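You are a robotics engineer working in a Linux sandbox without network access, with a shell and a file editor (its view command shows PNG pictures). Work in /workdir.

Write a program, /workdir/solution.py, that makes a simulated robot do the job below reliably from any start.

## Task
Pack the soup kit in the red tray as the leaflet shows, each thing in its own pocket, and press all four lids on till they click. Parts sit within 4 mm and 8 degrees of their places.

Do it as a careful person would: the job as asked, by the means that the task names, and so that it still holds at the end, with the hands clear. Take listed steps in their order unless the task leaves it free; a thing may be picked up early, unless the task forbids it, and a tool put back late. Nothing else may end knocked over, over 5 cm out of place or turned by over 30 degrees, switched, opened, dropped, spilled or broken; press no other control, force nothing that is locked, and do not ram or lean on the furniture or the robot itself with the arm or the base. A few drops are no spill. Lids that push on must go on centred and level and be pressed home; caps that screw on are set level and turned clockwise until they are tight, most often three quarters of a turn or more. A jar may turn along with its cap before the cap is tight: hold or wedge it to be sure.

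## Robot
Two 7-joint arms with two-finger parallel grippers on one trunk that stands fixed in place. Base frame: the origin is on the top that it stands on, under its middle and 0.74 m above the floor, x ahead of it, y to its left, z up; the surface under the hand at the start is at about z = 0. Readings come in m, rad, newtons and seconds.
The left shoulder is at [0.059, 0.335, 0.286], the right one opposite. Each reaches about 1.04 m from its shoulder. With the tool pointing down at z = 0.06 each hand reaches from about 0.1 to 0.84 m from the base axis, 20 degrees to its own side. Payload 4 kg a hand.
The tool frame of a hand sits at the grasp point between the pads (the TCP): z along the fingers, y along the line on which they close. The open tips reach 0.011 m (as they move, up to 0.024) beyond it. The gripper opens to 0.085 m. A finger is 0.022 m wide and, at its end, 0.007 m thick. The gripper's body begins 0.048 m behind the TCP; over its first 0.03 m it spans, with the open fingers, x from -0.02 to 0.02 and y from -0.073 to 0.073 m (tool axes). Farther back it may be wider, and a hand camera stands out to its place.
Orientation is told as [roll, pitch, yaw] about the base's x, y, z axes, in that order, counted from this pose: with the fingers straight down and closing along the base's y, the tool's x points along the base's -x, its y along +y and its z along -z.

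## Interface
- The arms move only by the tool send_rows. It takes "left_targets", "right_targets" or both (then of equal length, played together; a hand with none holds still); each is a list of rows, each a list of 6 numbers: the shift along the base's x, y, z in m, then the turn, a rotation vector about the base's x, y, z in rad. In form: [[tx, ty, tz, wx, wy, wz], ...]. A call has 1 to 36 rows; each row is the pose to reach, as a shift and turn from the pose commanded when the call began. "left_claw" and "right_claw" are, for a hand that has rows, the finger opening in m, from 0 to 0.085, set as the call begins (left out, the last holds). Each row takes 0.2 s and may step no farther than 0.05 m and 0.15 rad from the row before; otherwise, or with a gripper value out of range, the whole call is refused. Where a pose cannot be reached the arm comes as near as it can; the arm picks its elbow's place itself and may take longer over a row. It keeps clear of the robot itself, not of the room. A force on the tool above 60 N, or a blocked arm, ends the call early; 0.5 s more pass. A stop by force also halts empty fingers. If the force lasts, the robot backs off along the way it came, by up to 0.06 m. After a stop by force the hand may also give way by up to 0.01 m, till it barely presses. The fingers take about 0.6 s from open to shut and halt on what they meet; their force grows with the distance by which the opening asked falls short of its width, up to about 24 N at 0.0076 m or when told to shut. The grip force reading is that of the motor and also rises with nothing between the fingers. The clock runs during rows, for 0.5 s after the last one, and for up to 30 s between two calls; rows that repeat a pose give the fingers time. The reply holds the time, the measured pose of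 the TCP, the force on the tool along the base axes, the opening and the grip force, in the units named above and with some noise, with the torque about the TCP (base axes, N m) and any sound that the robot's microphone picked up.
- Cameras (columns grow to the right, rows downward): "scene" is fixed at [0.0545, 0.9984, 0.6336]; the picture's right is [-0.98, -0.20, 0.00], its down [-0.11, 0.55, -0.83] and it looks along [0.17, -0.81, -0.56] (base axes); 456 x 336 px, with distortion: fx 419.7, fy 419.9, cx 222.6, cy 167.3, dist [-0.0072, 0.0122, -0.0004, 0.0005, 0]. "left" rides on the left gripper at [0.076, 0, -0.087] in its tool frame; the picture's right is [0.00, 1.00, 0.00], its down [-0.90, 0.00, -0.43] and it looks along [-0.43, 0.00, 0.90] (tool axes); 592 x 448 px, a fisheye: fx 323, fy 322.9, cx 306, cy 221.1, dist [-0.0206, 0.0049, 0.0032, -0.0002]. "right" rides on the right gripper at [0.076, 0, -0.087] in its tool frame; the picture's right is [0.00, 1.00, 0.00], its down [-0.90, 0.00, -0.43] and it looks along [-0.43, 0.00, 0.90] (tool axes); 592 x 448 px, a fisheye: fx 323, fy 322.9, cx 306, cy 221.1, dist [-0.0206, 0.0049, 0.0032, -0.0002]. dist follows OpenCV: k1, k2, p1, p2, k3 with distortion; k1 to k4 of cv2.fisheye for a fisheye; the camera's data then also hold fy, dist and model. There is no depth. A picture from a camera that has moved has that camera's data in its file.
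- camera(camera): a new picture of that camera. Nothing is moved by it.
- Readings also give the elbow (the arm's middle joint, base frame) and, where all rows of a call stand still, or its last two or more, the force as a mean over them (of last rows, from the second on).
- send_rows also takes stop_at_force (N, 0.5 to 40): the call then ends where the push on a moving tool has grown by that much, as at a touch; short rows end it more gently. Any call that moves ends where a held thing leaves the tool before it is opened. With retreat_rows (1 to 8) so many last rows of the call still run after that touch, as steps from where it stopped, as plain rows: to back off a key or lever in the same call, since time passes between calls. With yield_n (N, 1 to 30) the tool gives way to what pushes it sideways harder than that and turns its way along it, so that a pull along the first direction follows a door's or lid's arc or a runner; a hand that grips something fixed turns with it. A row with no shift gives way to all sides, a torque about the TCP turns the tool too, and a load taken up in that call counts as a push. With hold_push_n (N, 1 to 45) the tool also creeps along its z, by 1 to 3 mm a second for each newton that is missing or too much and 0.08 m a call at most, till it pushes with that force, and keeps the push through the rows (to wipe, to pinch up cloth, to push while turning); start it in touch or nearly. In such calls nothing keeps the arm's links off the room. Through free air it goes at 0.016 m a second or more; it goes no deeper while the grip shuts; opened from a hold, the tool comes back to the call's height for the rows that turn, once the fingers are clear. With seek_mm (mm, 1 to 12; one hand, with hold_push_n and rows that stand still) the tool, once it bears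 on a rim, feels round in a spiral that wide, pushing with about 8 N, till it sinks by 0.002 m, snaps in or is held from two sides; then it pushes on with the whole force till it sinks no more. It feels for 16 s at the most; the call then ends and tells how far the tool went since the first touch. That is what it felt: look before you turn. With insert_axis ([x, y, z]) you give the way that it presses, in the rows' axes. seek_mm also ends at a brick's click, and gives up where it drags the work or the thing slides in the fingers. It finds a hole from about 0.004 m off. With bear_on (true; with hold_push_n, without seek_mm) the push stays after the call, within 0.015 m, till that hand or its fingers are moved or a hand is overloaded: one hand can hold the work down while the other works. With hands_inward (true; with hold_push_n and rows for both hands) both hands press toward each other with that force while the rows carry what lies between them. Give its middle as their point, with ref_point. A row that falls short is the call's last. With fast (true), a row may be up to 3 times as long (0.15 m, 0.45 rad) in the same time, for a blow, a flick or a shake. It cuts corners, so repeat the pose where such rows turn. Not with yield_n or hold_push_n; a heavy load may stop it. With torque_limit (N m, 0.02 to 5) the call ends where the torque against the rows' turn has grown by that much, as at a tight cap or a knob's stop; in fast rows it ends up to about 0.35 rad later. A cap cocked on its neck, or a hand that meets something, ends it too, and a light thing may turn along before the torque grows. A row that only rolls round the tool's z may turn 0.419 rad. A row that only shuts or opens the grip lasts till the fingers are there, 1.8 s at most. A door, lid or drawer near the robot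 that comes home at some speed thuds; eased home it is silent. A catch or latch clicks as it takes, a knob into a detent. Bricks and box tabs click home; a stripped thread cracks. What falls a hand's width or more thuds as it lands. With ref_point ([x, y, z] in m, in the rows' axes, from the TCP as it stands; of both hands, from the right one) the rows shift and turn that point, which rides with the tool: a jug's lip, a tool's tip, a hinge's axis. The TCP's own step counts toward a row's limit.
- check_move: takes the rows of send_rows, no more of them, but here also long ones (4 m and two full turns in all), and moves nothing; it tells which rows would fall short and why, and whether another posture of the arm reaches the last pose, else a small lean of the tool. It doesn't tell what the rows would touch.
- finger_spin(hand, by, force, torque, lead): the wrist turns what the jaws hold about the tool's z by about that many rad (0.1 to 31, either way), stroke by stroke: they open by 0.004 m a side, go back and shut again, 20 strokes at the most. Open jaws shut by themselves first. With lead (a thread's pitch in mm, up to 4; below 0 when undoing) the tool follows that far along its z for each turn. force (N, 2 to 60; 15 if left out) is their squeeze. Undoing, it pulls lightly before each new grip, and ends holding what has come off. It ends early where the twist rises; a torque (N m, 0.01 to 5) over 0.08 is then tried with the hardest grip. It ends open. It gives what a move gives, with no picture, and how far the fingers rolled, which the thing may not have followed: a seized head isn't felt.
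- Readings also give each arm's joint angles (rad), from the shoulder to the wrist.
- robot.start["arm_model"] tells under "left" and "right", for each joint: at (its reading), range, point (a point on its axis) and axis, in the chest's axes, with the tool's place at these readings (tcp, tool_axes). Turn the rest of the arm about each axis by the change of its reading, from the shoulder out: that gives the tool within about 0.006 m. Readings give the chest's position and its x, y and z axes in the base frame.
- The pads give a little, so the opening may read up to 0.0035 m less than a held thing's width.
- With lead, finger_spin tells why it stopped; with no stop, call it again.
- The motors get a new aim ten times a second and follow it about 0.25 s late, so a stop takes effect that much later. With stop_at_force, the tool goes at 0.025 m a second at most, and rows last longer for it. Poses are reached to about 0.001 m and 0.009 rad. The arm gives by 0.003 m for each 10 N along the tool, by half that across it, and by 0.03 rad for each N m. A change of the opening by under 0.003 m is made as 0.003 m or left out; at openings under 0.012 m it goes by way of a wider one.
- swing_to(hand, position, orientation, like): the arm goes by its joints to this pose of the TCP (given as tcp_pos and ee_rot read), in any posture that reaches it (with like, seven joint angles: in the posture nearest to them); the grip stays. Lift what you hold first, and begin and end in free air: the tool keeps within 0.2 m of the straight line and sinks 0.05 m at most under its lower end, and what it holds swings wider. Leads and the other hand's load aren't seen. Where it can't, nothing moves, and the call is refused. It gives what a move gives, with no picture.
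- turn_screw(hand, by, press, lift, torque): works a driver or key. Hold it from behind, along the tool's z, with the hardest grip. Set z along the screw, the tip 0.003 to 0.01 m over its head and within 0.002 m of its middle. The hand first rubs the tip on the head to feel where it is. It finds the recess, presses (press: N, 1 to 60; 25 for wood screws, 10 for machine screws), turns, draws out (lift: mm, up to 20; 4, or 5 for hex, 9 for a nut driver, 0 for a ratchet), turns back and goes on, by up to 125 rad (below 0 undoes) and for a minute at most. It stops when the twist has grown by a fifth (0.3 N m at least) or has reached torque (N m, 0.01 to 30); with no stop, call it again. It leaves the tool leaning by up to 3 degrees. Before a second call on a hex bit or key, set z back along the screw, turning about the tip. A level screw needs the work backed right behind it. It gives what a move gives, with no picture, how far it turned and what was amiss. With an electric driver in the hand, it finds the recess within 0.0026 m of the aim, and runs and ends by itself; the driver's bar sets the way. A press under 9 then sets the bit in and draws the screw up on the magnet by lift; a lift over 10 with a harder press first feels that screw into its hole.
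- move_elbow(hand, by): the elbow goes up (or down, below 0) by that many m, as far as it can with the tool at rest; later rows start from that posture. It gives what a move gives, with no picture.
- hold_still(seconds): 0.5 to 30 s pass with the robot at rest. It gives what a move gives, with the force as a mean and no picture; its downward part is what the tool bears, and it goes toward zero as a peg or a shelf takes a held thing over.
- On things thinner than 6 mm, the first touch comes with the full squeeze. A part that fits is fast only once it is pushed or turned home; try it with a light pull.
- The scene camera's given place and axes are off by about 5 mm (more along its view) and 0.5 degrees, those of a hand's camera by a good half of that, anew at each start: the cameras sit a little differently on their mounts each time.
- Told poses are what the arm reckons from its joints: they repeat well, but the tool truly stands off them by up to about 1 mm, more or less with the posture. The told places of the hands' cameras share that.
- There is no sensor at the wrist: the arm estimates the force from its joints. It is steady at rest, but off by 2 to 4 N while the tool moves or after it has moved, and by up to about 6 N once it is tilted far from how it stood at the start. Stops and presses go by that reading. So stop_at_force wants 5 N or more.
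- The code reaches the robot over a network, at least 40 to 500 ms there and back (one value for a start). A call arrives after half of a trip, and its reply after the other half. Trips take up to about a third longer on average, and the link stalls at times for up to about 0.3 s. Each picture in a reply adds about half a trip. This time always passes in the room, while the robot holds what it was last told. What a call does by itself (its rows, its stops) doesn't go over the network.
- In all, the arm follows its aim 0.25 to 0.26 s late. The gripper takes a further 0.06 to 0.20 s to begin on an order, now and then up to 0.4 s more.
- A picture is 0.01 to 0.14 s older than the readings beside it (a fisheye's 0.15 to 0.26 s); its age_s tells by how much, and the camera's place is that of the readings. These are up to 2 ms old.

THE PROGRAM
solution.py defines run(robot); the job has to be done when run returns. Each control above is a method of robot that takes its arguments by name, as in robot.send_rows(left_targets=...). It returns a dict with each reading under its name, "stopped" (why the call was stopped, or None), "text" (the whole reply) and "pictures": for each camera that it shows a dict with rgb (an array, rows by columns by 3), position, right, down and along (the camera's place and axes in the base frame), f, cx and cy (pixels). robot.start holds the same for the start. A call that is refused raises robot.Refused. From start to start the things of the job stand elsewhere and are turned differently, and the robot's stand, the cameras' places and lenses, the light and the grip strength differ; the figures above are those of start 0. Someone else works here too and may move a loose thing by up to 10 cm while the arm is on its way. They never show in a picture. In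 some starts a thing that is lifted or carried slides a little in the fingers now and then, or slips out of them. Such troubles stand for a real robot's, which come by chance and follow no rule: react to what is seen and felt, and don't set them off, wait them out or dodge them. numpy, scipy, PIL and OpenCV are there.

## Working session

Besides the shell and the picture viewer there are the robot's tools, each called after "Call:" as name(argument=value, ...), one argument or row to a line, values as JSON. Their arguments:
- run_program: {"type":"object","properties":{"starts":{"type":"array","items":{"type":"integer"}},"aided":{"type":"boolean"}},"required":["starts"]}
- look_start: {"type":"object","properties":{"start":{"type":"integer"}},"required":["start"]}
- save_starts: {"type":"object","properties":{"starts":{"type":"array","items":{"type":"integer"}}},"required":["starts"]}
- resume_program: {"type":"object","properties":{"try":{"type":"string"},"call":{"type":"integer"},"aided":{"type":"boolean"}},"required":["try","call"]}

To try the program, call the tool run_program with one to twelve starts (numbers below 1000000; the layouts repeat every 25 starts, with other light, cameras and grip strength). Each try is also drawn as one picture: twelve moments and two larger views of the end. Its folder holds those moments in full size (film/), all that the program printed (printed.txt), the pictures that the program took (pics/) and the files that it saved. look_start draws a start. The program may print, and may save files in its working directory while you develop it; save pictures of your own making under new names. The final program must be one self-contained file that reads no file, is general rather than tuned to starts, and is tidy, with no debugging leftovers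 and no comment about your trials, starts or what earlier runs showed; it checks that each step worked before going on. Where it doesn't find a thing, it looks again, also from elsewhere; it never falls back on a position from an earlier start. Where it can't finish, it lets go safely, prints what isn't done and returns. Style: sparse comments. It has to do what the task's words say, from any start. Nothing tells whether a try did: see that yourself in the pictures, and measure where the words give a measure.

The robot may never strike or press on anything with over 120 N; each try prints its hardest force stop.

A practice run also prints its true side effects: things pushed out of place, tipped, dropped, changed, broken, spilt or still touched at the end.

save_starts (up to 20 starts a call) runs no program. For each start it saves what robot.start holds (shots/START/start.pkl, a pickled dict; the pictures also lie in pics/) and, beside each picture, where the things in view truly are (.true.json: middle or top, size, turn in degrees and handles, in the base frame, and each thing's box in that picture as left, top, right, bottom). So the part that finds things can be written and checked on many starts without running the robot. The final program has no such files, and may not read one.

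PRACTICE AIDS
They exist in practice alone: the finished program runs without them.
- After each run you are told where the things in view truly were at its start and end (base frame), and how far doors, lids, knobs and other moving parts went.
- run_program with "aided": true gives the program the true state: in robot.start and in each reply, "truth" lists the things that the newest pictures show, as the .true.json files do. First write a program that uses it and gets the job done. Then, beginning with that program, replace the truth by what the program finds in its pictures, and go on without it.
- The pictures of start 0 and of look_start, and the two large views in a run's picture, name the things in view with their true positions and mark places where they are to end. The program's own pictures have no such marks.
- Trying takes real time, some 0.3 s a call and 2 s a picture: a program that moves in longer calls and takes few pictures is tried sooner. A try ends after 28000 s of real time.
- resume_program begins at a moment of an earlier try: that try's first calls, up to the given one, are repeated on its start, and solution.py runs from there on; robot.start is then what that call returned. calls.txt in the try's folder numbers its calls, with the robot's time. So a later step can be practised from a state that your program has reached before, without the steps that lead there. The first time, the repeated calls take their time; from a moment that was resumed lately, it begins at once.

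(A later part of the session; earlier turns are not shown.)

```bash
cd /workdir && ls && ls src tmp && wc -l src/* && cat src/a_base.py
```

```text
pics
runs
shots
solution.py
src
start0
tmp
src:
a_base.py
b_hand.py
c_things.py
d_world.py
e_plan.py
f_job.py

tmp:
_S.py
a.py
b.py
ba.py
cam.py
data.py
det.log
det.py
dev.py
e1.py
e2.py
e3.py
e4.py
e5.py
last.py
lib0.py
lib1.py
m0.png
m1.png
m2.png
m3.png
mk.py
mkworlds.py
mont.py
mont2.py
plan.py
src_v0
tab.py
tr.py
v.png
w1.log
w2.log
world0.pkl
world10.pkl
world17.pkl
world18.pkl
world2.pkl
world21.pkl
world22.pkl
world27.pkl
world33.pkl
world38.pkl
world44.pkl
world47.pkl
world49.pkl
world5.pkl
world8.pkl
world9.pkl
x3.npy
  288 src/a_base.py
  104 src/b_hand.py
  141 src/c_things.py
  235 src/d_world.py
  186 src/e_plan.py
  322 src/f_job.py
 1276 total
"""Packs the soup kit into the red tray in the leaflet's order and presses the four lids on."""
from dataclasses import dataclass, replace
from functools import lru_cache

import cv2
import numpy as np
from scipy.ndimage import distance_transform_edt, map_coordinates, maximum_filter
from scipy.optimize import least_squares
from scipy.spatial.transform import Rotation

PI = np.pi
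UP = np.array([0.0, 0.0, 1.0])
DOWN_TOOL = np.diag([-1.0, 1.0, -1.0])


def turn(vector):
    return Rotation.from_rotvec(vector).as_matrix()


def yawed(angle):
    return turn(np.multiply.outer(angle, UP))


def pitched(angle):
    return turn(np.multiply.outer(angle, [0.0, 1.0, 0.0]))


def tool_axes(yaw, pitch=0.0):
    return yawed(yaw) @ pitched(pitch) @ DOWN_TOOL


def dot(a, b):
    return np.einsum("...i,...i", a, b)


def length(v):
    return np.sqrt(dot(v, v))


def unit(v):
    return v / (length(v)[..., None] + 1e-12)


def wrap(angle, period=2 * PI):
    return (angle + period / 2) % period - period / 2


def heading(axes):
    return np.arctan2(axes[..., 1, 0], axes[..., 0, 0])


def ring(count):
    a = np.arange(count) * 2 * PI / count
    return np.c_[np.cos(a), np.sin(a), np.zeros(count)]


# ---------------------------------------------------------------- the gripper

CAMERA_AT = np.array([0.076, 0.0, -0.087])


def tip_reach(opening):
    return min(0.024, np.sqrt(0.05715 ** 2 - (opening / 2 - 0.0049) ** 2) - 0.032)


def box_points(lo, hi, step):
    axes = [np.linspace(a, b, int(np.ceil((b - a) / step)) + 1) for a, b in zip(lo, hi)]
    p = np.stack(np.meshgrid(*axes), -1).reshape(-1, 3)
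    return p[(np.isclose(p, lo) | np.isclose(p, hi)).any(1)]


@lru_cache(None)
def finger_parts(opening_mm):
    """Surface points of the fingers' parts, in the tool frame."""
    half, tip = opening_mm / 2000, tip_reach(opening_mm / 1000)

    def link(a, b):
        ends = np.linspace([0, *a], [0, *b], 7)
        return (ends[:, None] + box_points([-0.019, -0.006, -0.006], [0.019, 0.006, 0.006], 0.013)).reshape(-1, 3)

    parts = [box_points([-0.011, half, tip - 0.038], [0.011, half + 0.0075, tip], 0.0045),
             box_points([-0.0075, half + 0.0075, tip - 0.042], [0.0075, half + 0.014, tip - 0.006], 0.004),
             link((half + 0.007, tip - 0.046), (0.013, -0.078)),
             link((half + 0.026, tip - 0.052), (0.060 + half * 0.15, tip - 0.099))]
    return parts + [p * [1, -1, 1] for p in parts]


@lru_cache(None)
def fingers(*openings):
    return np.vstack([part for opening in openings for part in finger_parts(round(opening * 1000))])


PALM = box_points([-0.02, -0.04, -0.095], [0.02, 0.04, -0.048], 0.014)
BODY = np.vstack([PALM,
                  box_points([-0.057, -0.026, -0.116], [-0.03, 0.026, -0.074], 0.014),
                  box_points([0.06, -0.022, -0.115], [0.1, 0.022, -0.078], 0.014),
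                  box_points([0.04, -0.046, -0.162], [0.09, 0.046, -0.138], 0.024),
                  *[ring(16) * 0.042 - UP * z for z in np.arange(0.095, 0.36, 0.035)]])


# ---------------------------------------------------------------- pictures


MAT_COLOUR = np.array([85.0, 120.0, 96.0])
OPPONENTS = np.array([[1 / 3, 1, 0.5], [1 / 3, -1, 0.5], [1 / 3, 0, -1]], np.float32)


def sample(image, uv):
    flat = uv.reshape(-1, 2).astype(np.float32)
    rows = np.resize(flat, (-(-len(flat) // 1024), 1024, 2))
    out = cv2.remap(image, rows, None, cv2.INTER_LINEAR).reshape(-1, *image.shape[2:])
    return out[:len(flat)].reshape(uv.shape[:-1] + image.shape[2:])


def tones(rgb):
    """Brightness, red against green and yellow against blue, on a log scale."""
    return np.log(rgb + 25) @ OPPONENTS


class View:
    """A hand camera's picture, white-balanced on the mat, with the fingers masked out."""

    def __init__(self, picture, hand):
        self.hand, self.tcp, self.tool = hand, hand.pos, hand.axes
        self.told_pos = np.array(picture["position"], float)
        self.told_axes = Rotation.from_matrix([picture[k] for k in ("right", "down", "along")]).as_matrix()
        self.focal = np.array([picture["f"], picture["fy"]])
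        self.centre = np.array([picture["cx"], picture["cy"]])
        self.dist = np.r_[np.array(picture["dist"])[3::-1], 1.0]
        self.mount(hand.mount)

        rgb = cv2.GaussianBlur(picture["rgb"].astype(np.float32), (0, 0), 0.8)
        r, g, b = np.moveaxis(rgb, 2, 0)
        mat = rgb[(g > 1.3 * r) & (g > 1.12 * b) & (b > 0.85 * r) & (g > 45)]
        if len(mat) > 15000:
            hand.gain = MAT_COLOUR / np.median(mat, 0)
        self.rgb = rgb * hand.gain.astype(np.float32)
        self.redness = self.rgb[..., 0] - 1.6 * self.rgb[..., 1]
        soft = cv2.GaussianBlur(self.rgb, (0, 0), 0.6) @ OPPONENTS * np.float32([1, 2.5, 2.5])
        light = cv2.GaussianBlur(soft[..., 0], (0, 0), 8)[..., None] + 25
        self.slope = [cv2.Sobel(soft, cv2.CV_32F, *d, scale=1 / 8) / light for d in ((1, 0), (0, 1))]

        hidden = np.zeros(rgb.shape[:2], np.uint8)
        for part in finger_parts(round(hand.opening * 1000)) + [PALM]:
            uv = self.project(self.tcp + part @ self.tool.T)
            cv2.fillConvexPoly(hidden, cv2.convexHull(uv.astype(np.int32)), 1)
        v, u = np.indices(hidden.shape)
        hidden[np.hypot(u - self.centre[0], v - self.centre[1]) > 325] = 1
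        hidden[[0, -1]] = hidden[:, [0, -1]] = 1
        self.free = 1 - cv2.dilate(hidden, np.ones((7, 7))).astype(np.float32)

    def mount(self, error):
        self.pos = self.told_pos + error[:3] @ self.told_axes
        self.axes = turn(error[3:6]) @ self.told_axes

    def project(self, points):
        q = (points - self.pos) @ self.axes.T
        r = np.sqrt(q[..., 0] ** 2 + q[..., 1] ** 2) + 1e-9
        angle = np.arctan2(r, q[..., 2])
        return q[..., :2] * (angle * np.polyval(self.dist, angle ** 2) / r)[..., None] * self.focal + self.centre

    def across(self, points, tangents):
        """Pixels of edge points, and the edges' normals in the picture."""
        uv = self.project(points)
        t = unit(self.project(points + 0.0005 * tangents) - uv)
        return uv, np.stack([-t[..., 1], t[..., 0]], -1)

    def colours(self, points):
        uv = self.project(points)
        return sample(self.rgb, uv), sample(self.free, uv) > 0.99


def steepness(view, points):
    ray = view.pos - points
    return (ray[..., 2] ** 2 / dot(ray, ray)) ** 5 / ray[..., 2] ** 2


class Grid:
    """A level raster over the work area."""

    def __init__(self, lo, hi, step):
        self.lo, self.step = np.array(lo, float), step
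        self.xy = np.stack(np.meshgrid(*[np.arange(a, b, step) for a, b in zip(lo, hi)], indexing="ij"), -1)

    def at(self, z):
        return np.dstack([self.xy, np.broadcast_to(z, self.xy.shape[:2])])

    def mosaic(self, views, z):
        """Mean colours at height z, steep near views counting most, and where any view reaches."""
        points = self.at(z)
        total, weight = np.zeros(points.shape), np.zeros(points.shape[:2])
        for view in views:
            rgb, free = view.colours(points)
            w = free * steepness(view, points)
            total += rgb * w[..., None]
            weight += w
        return (total / (weight[..., None] + 1e-9)).astype(np.float32), weight > 0.1

    def patches(self, mask):
        count, labels = cv2.connectedComponents(mask.astype(np.uint8))
        return [self.xy[labels == k] for k in range(1, count)]


AREA = Grid((0.02, -0.45), (0.72, 0.85), 0.002)


def rectangle(xy):
    """Middle, heading of the short side, and (short, long) size of the smallest rectangle round points."""
    middle, size, degrees = cv2.minAreaRect((xy * 1000).astype(np.float32))
    yaw = np.radians(degrees) + (PI / 2 if size[0] > size[1] else 0)
    return np.array(middle) / 1000, wrap(yaw, PI), np.sort(size) / 1000


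def opened(mask, size):
    return cv2.morphologyEx(mask.astype(np.uint8), cv2.MORPH_OPEN, cv2.getStructuringElement(cv2.MORPH_ELLIPSE, (size, size)))


def closed(mask, size):
    return cv2.morphologyEx(mask.astype(np.uint8), cv2.MORPH_CLOSE, cv2.getStructuringElement(cv2.MORPH_ELLIPSE, (size, size)))


# ---------------------------------------------------------------- the tray

MAT_TOP = 0.010
FLOOR, POCKET_TOP, RIM = MAT_TOP + 0.003, MAT_TOP + 0.011, MAT_TOP + 0.041
TRAY_HALF = np.array([0.085, 0.110])
WALL = 0.002


def placed(local, pose):
    return local @ yawed(pose[2]).T + [pose[0], pose[1], 0.0]


def tray_outline(view, pose, span):
    """Finds the rim's outer edge near where pose puts it: (tray points, pixels, normals, share found)."""
    eye = (view.pos - [pose[0], pose[1], 0]) @ yawed(pose[2])
    local, tangents = [], []
    for out in ring(4).round():
        along = np.cross(UP, out)
        reach, extent = abs(out[:2]) @ TRAY_HALF, abs(along[:2]) @ TRAY_HALF - 0.008
        if eye @ out < reach - 0.02:  # a wall seen edge-on is too thin to measure
            local.append(out * reach + UP * RIM + np.linspace(-extent, extent, 50)[:, None] * along)
            tangents.append(np.tile(along, (50, 1)))
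    local, tangents = np.vstack(local), np.vstack(tangents) @ yawed(pose[2]).T
    uv, normal = view.across(placed(local, pose), tangents)
    steps = np.arange(-span, span + 0.1, 0.25)
    line = uv[:, None] + steps[:, None] * normal[:, None]
    profile = sample(view.redness, line)
    fall = profile[:, :-4] - profile[:, 4:]
    peak = fall.argmax(1)
    w = np.clip(fall - fall.max(1, keepdims=True) / 2, 0, None) * (abs(np.arange(fall.shape[1]) - peak[:, None]) < 12)
    offset = w @ steps[2:-2] / (w.sum(1) + 1e-9)
    free = sample(view.free, line).min(1) > 0.99
    found = free & (profile[:, 0] > -20) & (profile[:, -1] < np.minimum(profile[:, 0] - 50, -30))
    return local[found], (uv + offset[:, None] * normal)[found], normal[found], found.sum() / max(free.sum(), 40)


def fit_tray(views, pose, calibrate=False):
    """Refines the tray's pose, and with calibrate the mount of the views' camera. None if it isn't there."""
    hand = views[0].hand
    start = np.r_[pose, hand.mount]
    x, free = start.copy(), len(start) if calibrate else 3

    def misses(head):
        full = np.r_[head, x[free:]]
        out = [(full - start)[:3] * 60, full[3:9] * 100, full[9:] * 10]
        for view, (local, uv, normal, _) in zip(views, outlines):
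            if calibrate:
                view.mount(full[3:])
            out.append(((view.project(placed(local, full[:3])) - uv) * normal).sum(1) + full[9])
        return np.concatenate(out)

    for span in (22, 12, 6, 5):
        outlines = [tray_outline(view, x[:3], span) for view in views]
        x[:free] = least_squares(misses, x[:free], loss="soft_l1", f_scale=0.3, x_scale=0.001).x
    if max(o[3] for o in outlines) < 0.5 or np.median(abs(misses(x[:free])[10:])) > 0.6:
        return None
    hand.mount = x[3:]
    return x[:3]


def find_tray(views):
    rgb, seen = AREA.mosaic(views, RIM - 0.015)
    for xy in AREA.patches(opened(closed(seen & (rgb[..., 0] > 1.9 * rgb[..., 1]), 5), 9)):
        middle, yaw, size = rectangle(xy)
        if (abs(size - 2 * TRAY_HALF) < 0.035).all() and len(xy) * AREA.step ** 2 > 0.82 * size.prod():
            return np.r_[middle, yaw]
    return None
```

```bash
cd /workdir && cat src/b_hand.py src/c_things.py
```

```text
# ---------------------------------------------------------------- the arms

SHOULDER = np.array([0.06, 0.33, 0.2858])
UPPER_ARM, FOREARM, WRIST = 0.4208, 0.3143, 0.3095
JOINT_LOW = np.array([-3.05, -2.19, -3.05, 0.04, -3.05, -2.04, -3.05])
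JOINT_HIGH = np.array([3.05, 2.19, 3.05, 2.53, 3.05, 2.04, 3.05])


class Trouble(Exception):
    """A step did not go as planned."""


class Hand:
    def __init__(self, robot, name):
        self.robot, self.name, self.side = robot, name, 1 if name == "left" else -1
        self.shoulder = SHOULDER * [1, self.side, 1]
        self.mount, self.gain = np.zeros(7), np.ones(3)
        self.clicked = False
        self.read(robot.start)

    def read(self, reply):
        self.pos, rpy, self.force, self.joints, self.opening = (
            np.array(reply[f"{self.name}_{key}"]) for key in ("tcp_pos", "ee_rot", "force", "joint angles", "opening"))
        self.axes = Rotation.from_euler("xyz", rpy).as_matrix() @ DOWN_TOOL
        self.clicked |= "snap" in reply["text"]
        return reply

    def posture(self, pos, axes):
        """Joint angles with the elbow up."""
        wrist = pos - WRIST * axes[:, 2] - self.shoulder
        azimuth = np.arctan2(wrist[1], wrist[0])
        bend = np.arccos(np.clip((wrist @ wrist - UPPER_ARM ** 2 - FOREARM ** 2) / (2 * UPPER_ARM * FOREARM), -1, 1))
        lean = (np.arctan2(np.hypot(*wrist[:2]), wrist[2])
                - np.arctan2(FOREARM * np.sin(bend), UPPER_ARM + FOREARM * np.cos(bend)))
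        a, b, c = Rotation.from_matrix((yawed(azimuth) @ pitched(lean + bend)).T @ axes @ yawed(PI)).as_euler("ZYZ")
        if abs(a) > PI / 2:
            a, b, c = wrap(a + PI), -b, wrap(c + PI)
        return np.array([-self.side * azimuth, lean, 0, bend, self.side * a, b, self.side * c])

    def slack(self, pos, axes):
        """How far the joints stay from their limits, and the wrist from lying straight."""
        joints = self.posture(pos, axes)
        return min(np.min(joints - JOINT_LOW), np.min(JOINT_HIGH - joints), joints[5] - 0.2)

    def way(self, start, end, step, turn_step=0.11):
        """Poses from start to end, turning the way round that the wrist's range allows."""
        ends = []
        for pos, axes in (start, end):
            side = np.cross(-UP, axes[:, 2])
            lean = unit(side) * np.arctan2(length(side), -axes[2, 2])
            joints = self.posture(pos, axes)
            rough = -self.side * (joints[0] + joints[6]) - PI
            ends.append(np.r_[pos, lean, rough + wrap(heading(turn(-lean) @ axes @ DOWN_TOOL) - rough)])
        d = ends[1] - ends[0]
        x = np.linspace(*ends, int(2 + max(length(d[:3]) / step, (length(d[3:6]) + abs(d[6])) / turn_step)))[1:]
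        return x[:, :3], turn(x[:, 3:6]) @ yawed(x[:, 6]) @ DOWN_TOOL

    def send(self, rows, claw=None, **options):
        """Plays rows and tells whether a touch ended them."""
        options[f"{self.name}_targets"] = rows.tolist()
        if claw is not None:
            options[f"{self.name}_claw"] = float(claw)
        stopped = self.read(self.robot.send_rows(**options))["stopped"]
        if stopped and "as much as was asked" not in stopped:
            raise Trouble(stopped)
        return bool(stopped)

    def move(self, pos, axes=None, step=0.025, **options):
        places, turns = self.way((self.pos, self.axes), (pos, self.axes if axes is None else axes), step)
        for k in range(0, len(places), 24):
            rows = np.c_[places[k:k + 24] - self.pos, Rotation.from_matrix(turns[k:k + 24] @ self.axes.T).as_rotvec()]
            if self.send(np.vstack([rows, rows[-1]]), **options):
                return False
        return True

    def settle(self, pos, axes, tolerance=0.0005):
        for _ in range(6):
            if length((self.pos - pos) * [1, 1, 0.4]) < tolerance and abs(heading(self.axes @ axes.T)) < 0.005:
                break
            self.move(pos, axes, step=0.005)

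    def lower(self, pos, axes, step=0.002):
        """Feels its way to pos and tells whether it got there. A stop only counts when it repeats."""
        for attempt in range(6):
            before = self.pos
            if self.move(pos, axes, step, stop_at_force=6) or attempt and length(self.pos - before) < 0.001:
                break
        return self.pos[2] - pos[2] < 0.0015

    def grip(self, opening):
        self.send(np.zeros((5, 6)), claw=opening)

    def swing(self, pos, axes):
        orientation = Rotation.from_matrix(axes @ DOWN_TOOL).as_euler("xyz").tolist()
        self.read(self.robot.swing_to(hand=self.name, position=pos.tolist(), orientation=orientation,
                                      like=self.posture(pos, axes).tolist()))

    def raise_elbow(self):
        if abs(self.joints[2]) > 0.3:
            self.read(self.robot.move_elbow(hand=self.name, by=0.2))

    def look(self):
        self.send(np.zeros((1, 6)))
        return View(self.robot.camera(camera=self.name)["pictures"][self.name], self)
# ---------------------------------------------------------------- the things


@dataclass(eq=False)
class Kind:
    """Half sizes, and the depths past the middle to which the fingertips may reach, are in mm.

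    Colours are tones of the top's middle, the top's rim and the rest.
    """
    name: str
    form: str
    half: tuple
    middle: tuple = None
    rim: tuple = None
    rest: tuple = None
    depths: tuple = (9, 7, 5)
    taper: float = 1.0
    soft: bool = False

    def __post_init__(self):
        self.half = np.array(self.half) / 1000
        self.width = 2 * self.half[0]
        corners = np.array([[1, 1, 0], [-1, 1, 0], [-1, -1, 0], [1, -1, 0]]) if self.form == "box" else ring(28)
        top = (corners + UP) * self.half
        foot = top * [self.taper, self.taper, -1]
        onward = np.roll(top, -1, 0) - top
        side = unit(np.cross(top - foot, -onward))
        up = np.tile(UP, (len(top), 1))
        level = 1 if self.form != "box" else 7 if self.width < 0.1 else 30
        lines = [(top, onward, up, side, level), (foot, onward * self.taper, -up, side, level),
                 (foot, top - foot, side, np.roll(side, 1, 0), int(self.half[2] / 0.003))]
        edges = [(start + run * (k + 0.5) / count, unit(run), a, b)
                 for start, run, a, b, count in lines for k in range(count)]
        self.points, self.tangents, self.face_a, self.face_b = map(np.vstack, zip(*edges))
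        self.corners = np.vstack([top, foot])
        patches = [(top * [0.45, 0.45, 0.9], up, self.middle), (top * [0.95, 0.95, 1], up, self.rim),
                   ((top + foot + onward) / 2, side, self.rest), (foot * [0.5, 0.5, 1], -up, self.rest)]
        self.patches = [patch for patch in patches if patch[2]]


CREAM, FRIED = (5.25, 0.04, 0.1), (5.07, 0.26, 0.66)
BLACK_BALL = Kind("black ball", "ball", (13, 13, 13), (4.5, 0.01, 0.04))
WHITE_BALL = Kind("white ball", "ball", (13, 13, 13), CREAM)
LIME = Kind("lime", "ball", (13, 13, 13), (4.62, -0.32, 0.52))
EGG = Kind("egg", "ball", (11.7, 11.7, 11.7), (4.59, 0.28, 0.37))
TOFU = Kind("tofu", "box", (15, 15, 12), FRIED, rest=FRIED, depths=(2, -1, -4), soft=True)
DUMPLING = Kind("dumpling", "round", (15, 15, 14), (5.15, 0.12, 0.2), (5.0, 0.08, 0.5), (5.0, 0.1, 0.58),
                depths=(5, 2, -1), taper=0.86, soft=True)
WHITE_POT = Kind("white pot", "round", (20.5, 20.5, 13), (4.64, 0.79, 0.58), (5.15, 0.03, 0.03), depths=(3, 0, -3), taper=0.85)
YELLOW_POT = Kind("yellow pot", "round", (20.5, 20.5, 13), (4.62, 0.34, 0.57), (4.88, 0.13, 0.6), depths=(3, 0, -3), taper=0.85)
BLUE_POT = Kind("blue pot", "round", (20.5, 20.5, 13), CREAM, (4.87, -0.22, -0.3), depths=(3, 0, -3), taper=0.85)
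POT_LID = Kind("pot lid", "round", (23, 23, 4.5), depths=(2.8, 1.5, 0))
HANDLE = Kind("tray lid", "box", (10, 35, 10.5), (5.3, 0, 0), depths=(6.5,))
LEAFLET = Kind("leaflet", "box", (150, 210, 1))
MAT = Kind("mat", "box", (158, 358.5, 0.1))


@dataclass(eq=False)
class Thing:
    kind: Kind
    pos: np.ndarray
    axes: np.ndarray
    score: float = 0.0

    @property
    def tilt(self):
        return np.arccos(np.clip(self.axes[2, 2], -1, 1))


def outline(kind, pos, axes, eye):
    """Edge points, tangents and weights of a thing at many poses, as seen from the eye."""
    if kind.form == "ball":
        ray = unit(pos - eye)[:, None]
        a = unit(np.cross(ray, [0.6, 0.8, 0.0]))
        b = np.cross(ray, a)
        c, s = ring(40).T[:2, :, None]
        return pos[:, None] + 1.004 * kind.half[0] * (a * c + b * s), b * c - a * s, np.ones((len(pos), 40))
    to_eye = (eye - pos)[:, None] @ axes - kind.points
    a, b = (dot(to_eye, face) > 0 for face in (kind.face_a, kind.face_b))
    crease = dot(kind.face_a, kind.face_b) < 0.8
    weight = (a != b) + 0.6 * ((a == b) & crease & (a | (kind is POT_LID)))
    turned = axes.transpose(0, 2, 1)
    return pos[:, None] + kind.points @ turned, kind.tangents @ turned, weight


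def edge_match(kind, pos, axes, views):
    """How well the pictures' edges follow the outline, from 0 to 1, for many poses."""
    total, count = 0, 1e-6
    for view in views:
        points, tangents, weight = outline(kind, pos, axes, view.pos)
        used = weight > 0
        uv, normal = view.across(points[used], tangents[used])
        du, dv = (sample(slope, uv) for slope in view.slope)
        across = length(du * normal[:, :1] + dv * normal[:, 1:])
        along = length(dv * normal[:, :1] - du * normal[:, 1:])
        strength = np.zeros(weight.shape)
        strength[used] = (across - along) / (across + (0.015 if kind in (POT_LID, WHITE_BALL) else 0.03))
        weight[used] *= sample(view.free, uv)
        total, count = total + (strength * weight).sum(1), count + weight.sum(1)
    return total / np.maximum(count, 15 * len(views))


def fit(thing, views, spread, frame=np.eye(3), rest=None, rounds=9):
    """Searches round the thing's pose; spread is in mm and degrees along the frame's axes."""
    random = np.random.default_rng(0)
    sigma = np.array(spread) * np.repeat([0.001, PI / 180], 3)
    mean, cov = np.zeros(6), np.diag(sigma ** 2)

    def poses(x):
        pos, axes = thing.pos + x[:, :3] @ frame.T, turn(x[:, 3:] @ frame.T) @ thing.axes
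        if rest:
            pos[:, 2] = rest(thing.kind, pos, axes) + x[:, 2]
        return pos, axes

    for _ in range(rounds):
        x = random.multivariate_normal(mean, cov, 24 * np.count_nonzero(sigma) + 8)
        x[0] = mean
        score = edge_match(thing.kind, *poses(x), views) - 0.002 * ((x / (sigma + 1e-6)) ** 2).sum(1)
        best = x[np.argsort(-score)[:len(x) // 8]]
        mean, cov = best.mean(0), 0.25 * cov + 0.9 * np.cov(best.T)
    pos, axes = poses(mean[None])
    return Thing(thing.kind, pos[0], axes[0], edge_match(thing.kind, pos, axes, views)[0])


def colour_miss(thing, views, over=np.max):
    """How far the colours seen are from the kind's own, from 0 to 1."""
    kind, misses = thing.kind, []
    for points, normals, colour in kind.patches:
        seen = []
        for view in views:
            if kind.form == "ball":
                at, facing = thing.pos + ring(8) * kind.half * 0.55, True
            else:
                at = thing.pos + points @ thing.axes.T
                facing = normals @ thing.axes.T @ unit(view.pos - thing.pos) > 0.35
            rgb, free = view.colours(at)
            seen += list(tones(rgb[free & facing]))
        if len(seen) > 3:
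            square = (((np.array(seen) - colour) / [0.45, 0.13, 0.16]) ** 2).sum(1)
            misses.append(np.median(square / (square + 6)))
    return over(misses) if misses else 0.3 * bool(kind.patches)
```

```bash
cd /workdir && cat src/d_world.py
```

```text
# ---------------------------------------------------------------- the table

POCKETS = [(WHITE_POT, 48, 74), (YELLOW_POT, 48, 16), (BLUE_POT, 48, -42),
           (POT_LID, 48, 74), (POT_LID, 48, 16), (POT_LID, 48, -42),
           (WHITE_BALL, -60, 84), (WHITE_BALL, -60, 42), (WHITE_BALL, -60, 0),
           (BLACK_BALL, -18, 84), (BLACK_BALL, -18, 42), (BLACK_BALL, -18, 0),
           (TOFU, -58, -84), (TOFU, -58, -42), (DUMPLING, -12, -84), (DUMPLING, -12, -42),
           (EGG, 65, -86), (LIME, 31, -86), (HANDLE, 0, 0)]
SEAT_HEIGHT = {POT_LID: 0.024, HANDLE: 0.052}
COVER_HALF = np.array([0.087, 0.112, 0.0055])
POSTS = [(0.06, 0.33), (0.06, -0.33), (0.0, 0.0)]


def block(points, centre, axes, half, rounded=False):
    """Signed distance to a box, or to a cylinder round the box's z."""
    q = abs((points - centre) @ axes) - half
    if rounded:
        q = np.stack([np.hypot(q[..., 0] + half[0], q[..., 1] + half[1]) - half[0], q[..., 2]], -1)
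    return length(np.maximum(q, 0)) + np.minimum(q.max(-1), 0)


def distance_to(thing, points):
    if thing.kind.form == "ball":
        return length(points - thing.pos) - thing.kind.half[0]
    return block(points, thing.pos, thing.axes, thing.kind.half, thing.kind.form == "round")


def depth_in(xy, middle, yaw, half):
    """How far points lie inside a rectangle."""
    return (half - abs((xy[..., :2] - middle) @ yawed(yaw)[:2, :2])).min(-1)


def find_mat(views):
    """Middle, heading and half size of the green mat."""
    rgb, seen = AREA.mosaic(views, MAT_TOP)
    _, red, yellow = np.moveaxis(tones(rgb), -1, 0)
    green = AREA.at(MAT_TOP)[opened(closed(seen & (red < -0.12) & (yellow > -0.2), 3), 19) > 0][::7]
    if len(green) < 500:
        raise Trouble("the mat is not in sight")
    frames = yawed(np.radians(np.arange(-90, 90, 0.5)))
    low, high = np.percentile(green @ frames, [0.2, 99.8], axis=1)
    k = abs((high - low) / 2 - MAT.half).sum(1).argmin()
    mat = fit(Thing(MAT, frames[k] @ (low[k] + high[k]) / 2, frames[k]), views[::2], (3, 3, 0, 0, 0, 0.5))
    return mat.pos[:2], heading(mat.axes), MAT.half[:2]


class World:
    """What is known of the table: mat, tray, leaflet, cloth, the loose things and the packed ones."""

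    def __init__(self, views, tray, packed):
        self.loose, self.packed = [], packed
        self.set_tray(tray)
        self.mat = find_mat(views)
        self.leaflet = self.find_leaflet(views)

        rgb, seen = AREA.mosaic(views, 0.03)
        points = AREA.at(0.0)
        heap = seen & (tones(rgb)[..., 1] > 0.3) & (self.in_tray(points) < -0.03) & (self.to_leaflet(points) > 0.03)
        heap = opened(closed(heap, 5), 25) | closed(heap, 5) & cv2.dilate(opened(heap, 25), np.ones((21, 21)))
        self.cloth = (distance_transform_edt(1 - heap) - distance_transform_edt(heap)).astype(np.float32) * AREA.step

    def set_tray(self, pose):
        self.tray = pose
        self.seats = [Thing(kind, placed(np.array([x / 1000, y / 1000, FLOOR + SEAT_HEIGHT.get(kind, kind.half[2])]), pose),
                            yawed(pose[2])) for kind, x, y in POCKETS]

    def find_leaflet(self, views):
        middle, yaw, half = self.mat
        lean = pitched(-PI / 3)
        x, y, turned = (a.ravel() for a in np.meshgrid(np.arange(0, 0.035, 0.003), np.arange(-0.1, 0.1, 0.002),
                                                       yaw + np.array([-0.04, -0.02, 0, 0.02, 0.04])))
        axes = yawed(turned) @ lean
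        pos = placed(np.c_[half[0] + x, y, 0 * x], [*middle, yaw]) + axes[:, :, 0] * LEAFLET.half[0] + UP * 0.003
        best = edge_match(LEAFLET, pos, axes, views[::2]).argmax()
        return Thing(LEAFLET, pos[best], axes[best])

    def to_leaflet(self, points):
        depth = 0.08
        sheet = self.leaflet
        return block(points, sheet.pos - depth * sheet.axes[:, 2], sheet.axes, LEAFLET.half + [0, 0.002, depth])

    def to_fixtures(self, points):
        cloth = map_coordinates(self.cloth, np.moveaxis(points[..., :2] - AREA.lo, -1, 0) / AREA.step, order=1, mode="nearest")
        z = points[..., 2]
        posts = [length(points[..., :2] - xy) - 0.05 for xy in POSTS]
        return np.min([self.to_leaflet(points), np.maximum(cloth + 0.25 * (z - 0.03), z - 0.13), *posts], 0)

    def in_tray(self, points):
        return depth_in(points, self.tray[:2], self.tray[2], TRAY_HALF)

    def ground(self, points, margin=0.0, floor=FLOOR):
        z = np.where(self.in_tray(points) > 0, floor, MAT_TOP * (depth_in(points, *self.mat) > -margin))
        for handle in self.of(HANDLE):
            on_top = depth_in(points, handle.pos[:2], heading(handle.axes), COVER_HALF[:2]) > -margin
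            z = np.where(on_top, handle.pos[2] - HANDLE.half[2], z)
        return z

    def rest(self, kind, pos, axes):
        """Heights at which things at these places and turns lie on the ground."""
        if kind.form == "ball":
            return self.ground(pos, 0.005) + kind.half[2]
        if kind is HANDLE:
            return MAT_TOP + 2 * COVER_HALF[2] + kind.half[2]
        points = kind.points @ np.swapaxes(axes, -1, -2)
        return (self.ground(pos[..., None, :] + points, -0.001) - points[..., 2]).max(-1)

    def of(self, kind):
        return [thing for thing in self.loose if thing.kind is kind]

    def things(self):
        return self.loose + [self.seats[index] for index in self.packed]

    def height_of(self, points):
        return np.min(points[:, 2] - self.ground(points, 0.003, POCKET_TOP))

    def room_round(self, points, without=None):
        """Least distance of points from the tray's walls and from the things."""
        low = points[points[:, 2] < 0.085]
        if not len(low):
            return 0.02
        middle = low[low[:, 2].argmin()]
        depth = self.in_tray(low)
        wall = np.maximum(depth - WALL if self.in_tray(middle) > 0 else -depth, low[:, 2] - RIM)
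        near = [thing for thing in self.things() if thing is not without and length(thing.pos - middle) < 0.14]
        return min([wall.min()] + [distance_to(thing, low).min() for thing in near])

    def free_spots(self, near):
        """A few clear places on the mat, the handiest first."""
        points = AREA.at(MAT_TOP + 0.01)[::5, ::5].reshape(-1, 3)
        gaps = [depth_in(points, *self.mat) + 0.01, -self.in_tray(points), self.to_fixtures(points) - 0.04]
        gaps += [distance_to(thing, points) for thing in self.loose if thing is not near]
        gaps += [0.01 - depth_in(points, handle.pos[:2], heading(handle.axes), COVER_HALF[:2]) for handle in self.of(HANDLE)]
        reach = np.array([length(points[:, :2] - SHOULDER[:2] * [1, side]) for side in (1, -1)])
        cost = (length(points - near.pos) + length(points[:, :2] - self.tray[:2]) + abs(points[:, 0] - 0.36)
                - 25 * np.minimum(np.min(gaps, 0), 0.05) + (abs(reach - 0.48).min(0) > 0.19))
        spots = []
        for _ in range(3):
            spots.append(points[cost.argmin()])
            cost[length(points - spots[-1]) < 0.05] = np.inf
        return spots

    def best_views(self, views, pos, count=4):
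        """The nearest and steepest views with a clear sight of a place."""
        def worth(view):
            sight = np.linspace(pos, view.pos, 24)[3:]
            in_view = view.colours(pos + ring(8) * 0.024)[1].mean() - 0.7
            return in_view * unit(view.pos - pos)[2] ** 2 / length(view.pos - pos) * (self.to_fixtures(sight).min() > 0.01)

        return [view for view in sorted(views, key=worth, reverse=True)[:count] if worth(view) > 0]

    def spots(self, views, grid, height, shapes):
        """Places where the views show one of the level outlines at this height, the clearest first."""
        points = grid.at(cv2.blur(self.ground(grid.at(0.0)), (7, 7)) + height)
        total, weight = 0j, 0.1
        for view in views:
            rgb, free = view.colours(points)
            dx, dy = np.gradient(tones(rgb), axis=(0, 1))
            doubled = dot(dx + 1j * dy, dx + 1j * dy)
            w = cv2.erode(free.astype(np.float32), None) * steepness(view, points)
            total, weight = total + w * doubled / (abs(doubled) + 0.02 ** 2), weight + w
        scores = []
        for kind, yaw in shapes:
            patch = Grid((-0.04, -0.04), (0.041, 0.041), grid.step).at(0.0)
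            distance = block(patch, 0, yawed(yaw), kind.half + UP, kind.form != "box")
            dx, dy = np.gradient(distance)
            kernel = np.exp(-(distance / 0.002) ** 2 + 2j * np.arctan2(dy, dx))
            scores.append(sum(cv2.filter2D(part(total / weight), -1, part(kernel) / abs(kernel).sum())
                              for part in (np.real, np.imag)))
        score = np.max(scores, 0)
        peaks = (score == maximum_filter(score, 15)) & (score > 0.36) & (self.to_fixtures(points) > 0.005)
        order = np.argsort(-score[peaks])
        return points[peaks][order], np.argmax(scores, 0)[peaks][order]

    def find_handle(self, views, grid):
        shapes = [(HANDLE, yaw) for yaw in np.arange(-8, 8) * PI / 16]
        guesses = [self.judge(Thing(HANDLE, spot, yawed(shapes[k][1])), self.best_views(views, spot), (3, 3, 0, 0, 0, 4))
                   for spot, k in zip(*self.spots(views, grid, 0.03, shapes))
                   if self.in_tray(spot) < -0.04 and self.best_views(views, spot)]
        return [handle for handle in sorted(guesses, key=by_score)[-1:] if handle.score > 0.3]

    def judge(self, thing, views, spread):
        thing = fit(thing, views, spread, rest=self.rest)
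        thing.score -= 0.6 * colour_miss(thing, views)
        return thing

    def identify(self, kind, spot, views):
        """The best pose of this kind of thing near a spot: flat, leaning on an edge, or on its side."""
        def posed(axes):
            return Thing(kind, np.r_[spot[:2], self.rest(kind, spot, axes)], axes)

        rough = [colour_miss(posed(axes), views, np.min) for axes in [np.eye(3), pitched(PI)][:1 + kind.soft]]
        if min(rough) > 0.5:
            return Thing(kind, spot, np.eye(3), -1)
        spin = 12 * (kind.form == "box")
        starts = yawed(np.arange(4) * PI / 8) if spin else [np.eye(3)]
        best = max((self.judge(posed(axes), views, (3, 3, 0, 0, 0, spin)) for axes in starts), key=by_score)
        if kind.form == "ball":
            return best
        rim = ring(24) * (length(kind.corners[0, :2]) + 0.004)
        heights = self.ground(best.pos + rim)
        others = []
        if np.ptp(heights) > 0.005:
            lean = turn(0.4 * unit(np.cross((heights - heights.mean()) @ rim, UP)))
            others += [self.judge(posed(lean @ axes), views, (3, 3, 2.5, 7, 7, spin)) for axes in starts]
            others.append(self.judge(best, views, (2, 2, 6, 0, 0, 0)))
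        if kind.soft and best.score < 0.5:
            others += [self.judge(posed(yawed(a) @ pitched(PI / 2)), views, (3, 3, 0, 0, 0, 15)) for a in np.arange(8) * PI / 4]
            others.append(self.judge(posed(pitched(PI) @ best.axes), views, (3, 3, 0, 0, 0, spin)))
        return max([best] + [replace(thing, score=thing.score - 0.02 - 0.08 * (thing.tilt > 3)) for thing in others], key=by_score)

    def detect(self, views, grid, kinds):
        """The things that the views show in the grid, at most as many as are listed in kinds."""
        spots = []
        for spot in np.vstack([self.spots(views, grid, height, [(kind, 0) for kind in pair])[0]
                               for height, pair in ((0.024, (DUMPLING, BLUE_POT)), (0.011, (LIME, POT_LID)))]):
            if self.in_tray(spot) < 0 and all(length(spot[:2] - other[:2]) > 0.006 for other, _ in spots):
                spots.append((spot, self.best_views(views, spot)))
        found, kinds = [], list(kinds)

        def free(pos):
            return all(distance_to(thing, pos) > 0.007 for thing in found)

        # A filling can pass for a white ball and any round thing for a lid, so these come last.
        for group in ([k for k in dict.fromkeys(kinds) if k not in (WHITE_BALL, POT_LID)], [WHITE_BALL], [POT_LID]):
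            guesses = [self.identify(kind, spot, near) for spot, near in spots if near and free(spot)
                       for kind in group if kind in kinds]
            for thing in sorted(guesses, key=by_score, reverse=True):
                if thing.kind in kinds and thing.score > 0.25 and free(thing.pos):
                    kinds.remove(thing.kind)
                    found.append(thing)
        return found


def by_score(thing):
    return thing.score
```

```bash
cd /workdir && cat src/e_plan.py
```

```text
# ---------------------------------------------------------------- planning

CARRY = 0.062
SPINS = np.arange(24) * PI / 12


@dataclass(eq=False)
class Grasp:
    """How a thing is held: its middle in the tool frame, and the tool's axes in its own frame."""
    hand: Hand
    kind: Kind
    offset: np.ndarray
    axes: np.ndarray

    def tool(self, pos, frame):
        axes = frame @ self.axes
        return pos - axes @ self.offset, axes

    def points(self):
        """Corners of the held thing in the tool frame."""
        if self.kind is HANDLE:
            return self.offset + (box_points(-COVER_HALF, COVER_HALF, 0.06) - 0.016 * UP) @ self.axes
        return self.offset + self.kind.corners @ self.axes


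def angle_between(a, b):
    return np.arccos(np.clip((np.einsum("...ij,...ij", a, b) - 1) / 2, -1, 1))


def slant(axes):
    return np.arccos(np.clip(-axes[..., 2, 2], -1, 1))


def squeeze(kind):
    """The opening to ask for, and the one to expect."""
    return (kind.width - 0.005,) * 2 if kind.soft else (0.0, kind.width)


def spread(kind, tight):
    return kind.width + (0.012 if not tight or kind is HANDLE else 0.0035 if kind.soft else 0.004)


def alike(thing):
    """All the frames of a thing that can't be told from its own."""
    kind = thing.kind
    if kind.form == "ball":
        return np.vstack([yawed(SPINS) @ pitched(lean) for lean in np.radians([0, 15, -15, 30, -30, 45, -45])])
    if kind.form == "round":
        return yawed(np.arctan2(thing.axes[1, 2], thing.axes[0, 2]) * (thing.tilt > 0.01)) @ pitched(thing.tilt) @ yawed(SPINS)
    frames = thing.axes @ yawed(SPINS[::12 if kind is HANDLE else 6])
    return np.vstack([frames, frames @ pitched(PI)]) if kind is TOFU else frames


def pose_cost(world, hand, pos, axes, finger_points, without=None):
    """Zero for an easy pose, more as the joints or the room get tight, infinite if it can't be taken."""
    tips = pos + finger_points @ axes.T
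    if world.height_of(tips) < 0.001:
        return np.inf
    slack = hand.slack(pos, axes)
    gap = world.room_round(tips, without)
    if slack < 0.04 or gap < -0.003:
        return np.inf
    body = pos + BODY @ axes.T
    room = min(world.height_of(body), world.room_round(body), world.to_fixtures(np.vstack([tips[::3], body])).min())
    if room < 0.004:
        return np.inf
    wanted = 0.003 if world.in_tray(tips[tips[:, 2].argmin()]) > 0 else 0.006
    return 5 * max(0.3 - slack, 0) + 800 * max(wanted - gap, 0) + 1200 * max(0.0005 - gap, 0) + 150 * max(0.025 - room, 0)


def cheapest(options, rate, bound=np.inf):
    """The (cost, option) with the least sum of its own first entry and its rating, or (inf, None)."""
    best = np.inf, None
    for option in sorted(options, key=lambda option: option[0]):
        if option[0] >= min(best[0], bound):
            break
        cost = option[0] + rate(*option[1:])
        if cost < min(best[0], bound):
            best = cost, option[1:]
    return best


def seat_options(world, index):
    """(cost, middle, frame) of the ways to hold a thing as it is let go in its pocket."""
    seat = world.seats[index]
    kind = seat.kind
    if kind.form == "ball":
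        inward = unit(np.sign(np.r_[world.tray[:2] - seat.pos[:2], 0]))
        return [(600 * shift, seat.pos + shift * inward, frame) for shift in (0, 0.0015, 0.003) for frame in yawed(SPINS)]
    frames = [frame for frame in alike(seat) if frame[2, 2] > 0]
    options = [(0, seat.pos, frame) for frame in frames]
    if kind is TOFU:  # rolled away from a wall, the outer finger clears it
        for roll in (0.24, -0.24, 0.32, -0.32):
            for frame in frames @ turn([roll, 0, 0]):
                rise = kind.half[0] * np.sin(abs(roll))
                options.append((4 * abs(roll), seat.pos + kind.half[2] * (frame[:, 2] - UP) + rise * UP, frame))
    return options


def spare_options(world, thing):
    """Ways to set a thing down on the mat; one that stands on its head is first laid on its side."""
    kind = thing.kind
    frames = yawed(SPINS)
    if kind is DUMPLING and thing.tilt > 2.2:
        frames = np.vstack([frames @ pitched(PI / 2), frames @ pitched(-PI / 2)])
    height = MAT_TOP - np.min(kind.corners @ frames[0][2])
    return [(0.5 * rank, np.r_[spot[:2], height], frame) for rank, spot in enumerate(world.free_spots(thing)) for frame in frames]


def plan_put(world, grasp, options, like, without=None, bound=np.inf):
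    """(cost, (TCP, axes)) of the best way to let go, lifted as far as the fingertips need."""
    kind = grasp.kind
    points = fingers(squeeze(kind)[1], spread(kind, True))
    lowest = 0.0 if kind in SEAT_HEIGHT else 0.001
    poses = []
    for cost, middle, frame in options:
        pos, axes = grasp.tool(middle, frame)
        floor = POCKET_TOP if world.in_tray(middle) > 0 else MAT_TOP
        lift = max(lowest, floor + 0.0012 - pos[2] - np.min(points @ axes[2]))
        if lift < 0.0075:
            cost += 200 * (lift - lowest) + 3 * slant(axes) ** 2 + 0.25 * angle_between(axes, like)
            poses.append((cost, pos + lift * UP, axes))
    return cheapest(poses, lambda pos, axes: pose_cost(world, grasp.hand, pos, axes, points, without), bound)


def plan_transfer(world, hands, thing, options, pitches, failed):
    """(cost, grasp, TCP and axes for the pick) of the best way to take a thing to one of the options."""
    kind, frames = thing.kind, alike(thing)
    points = fingers(squeeze(kind)[1], spread(kind, world.in_tray(thing.pos) > 0))
    styles = [(2 * rank + 0.7 * k + 0.04 * side ** 2 * (1 + 2 * kind.soft) + 0.001 * abs(pitch), hand, depth, side, pitch)
              for rank, hand in zip((0, 0.25), hands) for k, depth in enumerate(kind.depths)
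              for side in (0, 3, -3, 6, -6) for pitch in pitches]
    best = np.inf, None, None
    for prior, hand, depth, side, pitch in sorted(styles, key=lambda style: style[0]):
        offset = np.array([side / 1000, 0, tip_reach(squeeze(kind)[1]) - depth / 1000])
        grasp = Grasp(hand, kind, offset, tool_axes(0, np.radians(pitch)))
        places, turns = grasp.tool(thing.pos, frames)
        costs = prior + 5 * slant(turns) ** 2 + 3 * abs(turns[:, 2, 1]) + 0.25 * angle_between(turns, hand.axes)
        costs += sum(1.5 * (angle_between(turns, axes) < 0.4) for who, axes in failed if who is hand)
        picks = [pick for pick in zip(costs, places, turns) if slant(pick[2]) < 0.96]
        cost, pick = cheapest(picks, lambda pos, axes: pose_cost(world, hand, pos, axes, points, thing), best[0])
        if pick:
            cost += plan_put(world, grasp, options, pick[1], thing, best[0] - cost)[0]
            if cost < best[0]:
                best = cost, grasp, pick
    return best


def plan_look(world, hand, target, toward, like, load):
    """A pose whose camera sees the target from near the given direction, with the tool turned like the given one."""
    points = np.vstack([fingers(float(hand.opening)), load])
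    yaws = yawed(heading(like @ DOWN_TOOL) + SPINS)
    options = []
    for pitch in (0,) if len(load) else (0, 0.3, -0.3, 0.6, -0.6):
        for axes in yaws @ tool_axes(0, pitch):
            bottom = np.min(np.vstack([points, BODY]) @ axes[2]) - CAMERA_AT @ axes[2]
            for off in (0, 0.2, 0.42):
                back = axes @ [np.sin(off), 0, -np.cos(off)]
                for more in (0, 0.05):
                    distance = max(0.17, (CARRY - bottom - target[2]) / back[2]) + more
                    cost = 6 * length(back - toward) + abs(pitch) + 0.8 * angle_between(axes, like) + 20 * more
                    options.append((cost, target + distance * back - axes @ CAMERA_AT, axes))
    pose = cheapest(options, lambda pos, axes: pose_cost(world, hand, pos, axes, points))[1]
    if pose is None:
        raise Trouble("no place to look from")
    return pose


def plan_route(world, hand, pos, axes, load):
    """Poses that lead up, across and down: straight, or turning in the free lane down the table's middle."""
    points = np.vstack([fingers(float(hand.opening))[::4], load])

    def ways_out(pos, axes):
        top = np.r_[pos[:2], max(pos[2], CARRY - np.min(np.vstack([points, BODY]) @ axes[2]))]
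        lane = np.r_[np.clip(pos[0], 0.33, 0.40), top[1:]]
        home = np.r_[lane[0], hand.side * max(hand.side * pos[1], -0.18), top[2]]
        return [[(p, axes) for p in way] for way in ([top], [top, lane], [top, home])]

    def rate(route):
        legs = [hand.way(a, b, 0.04, 0.3) for a, b in zip(route, route[1:])]
        costs = [min(pose_cost(world, hand, *pose, points), 50) for leg in legs for pose in zip(*leg)]
        return max(costs[:-1], default=0)

    routes = [out + back[::-1] for out in ways_out(hand.pos, hand.axes) for back in ways_out(pos, axes)]
    options = [(0.1 * len(route) + 2 * length(np.diff([p for p, _ in route], axis=0)).sum(), route) for route in routes]
    return cheapest(options, rate)[1][0] + [(pos, axes)]
```

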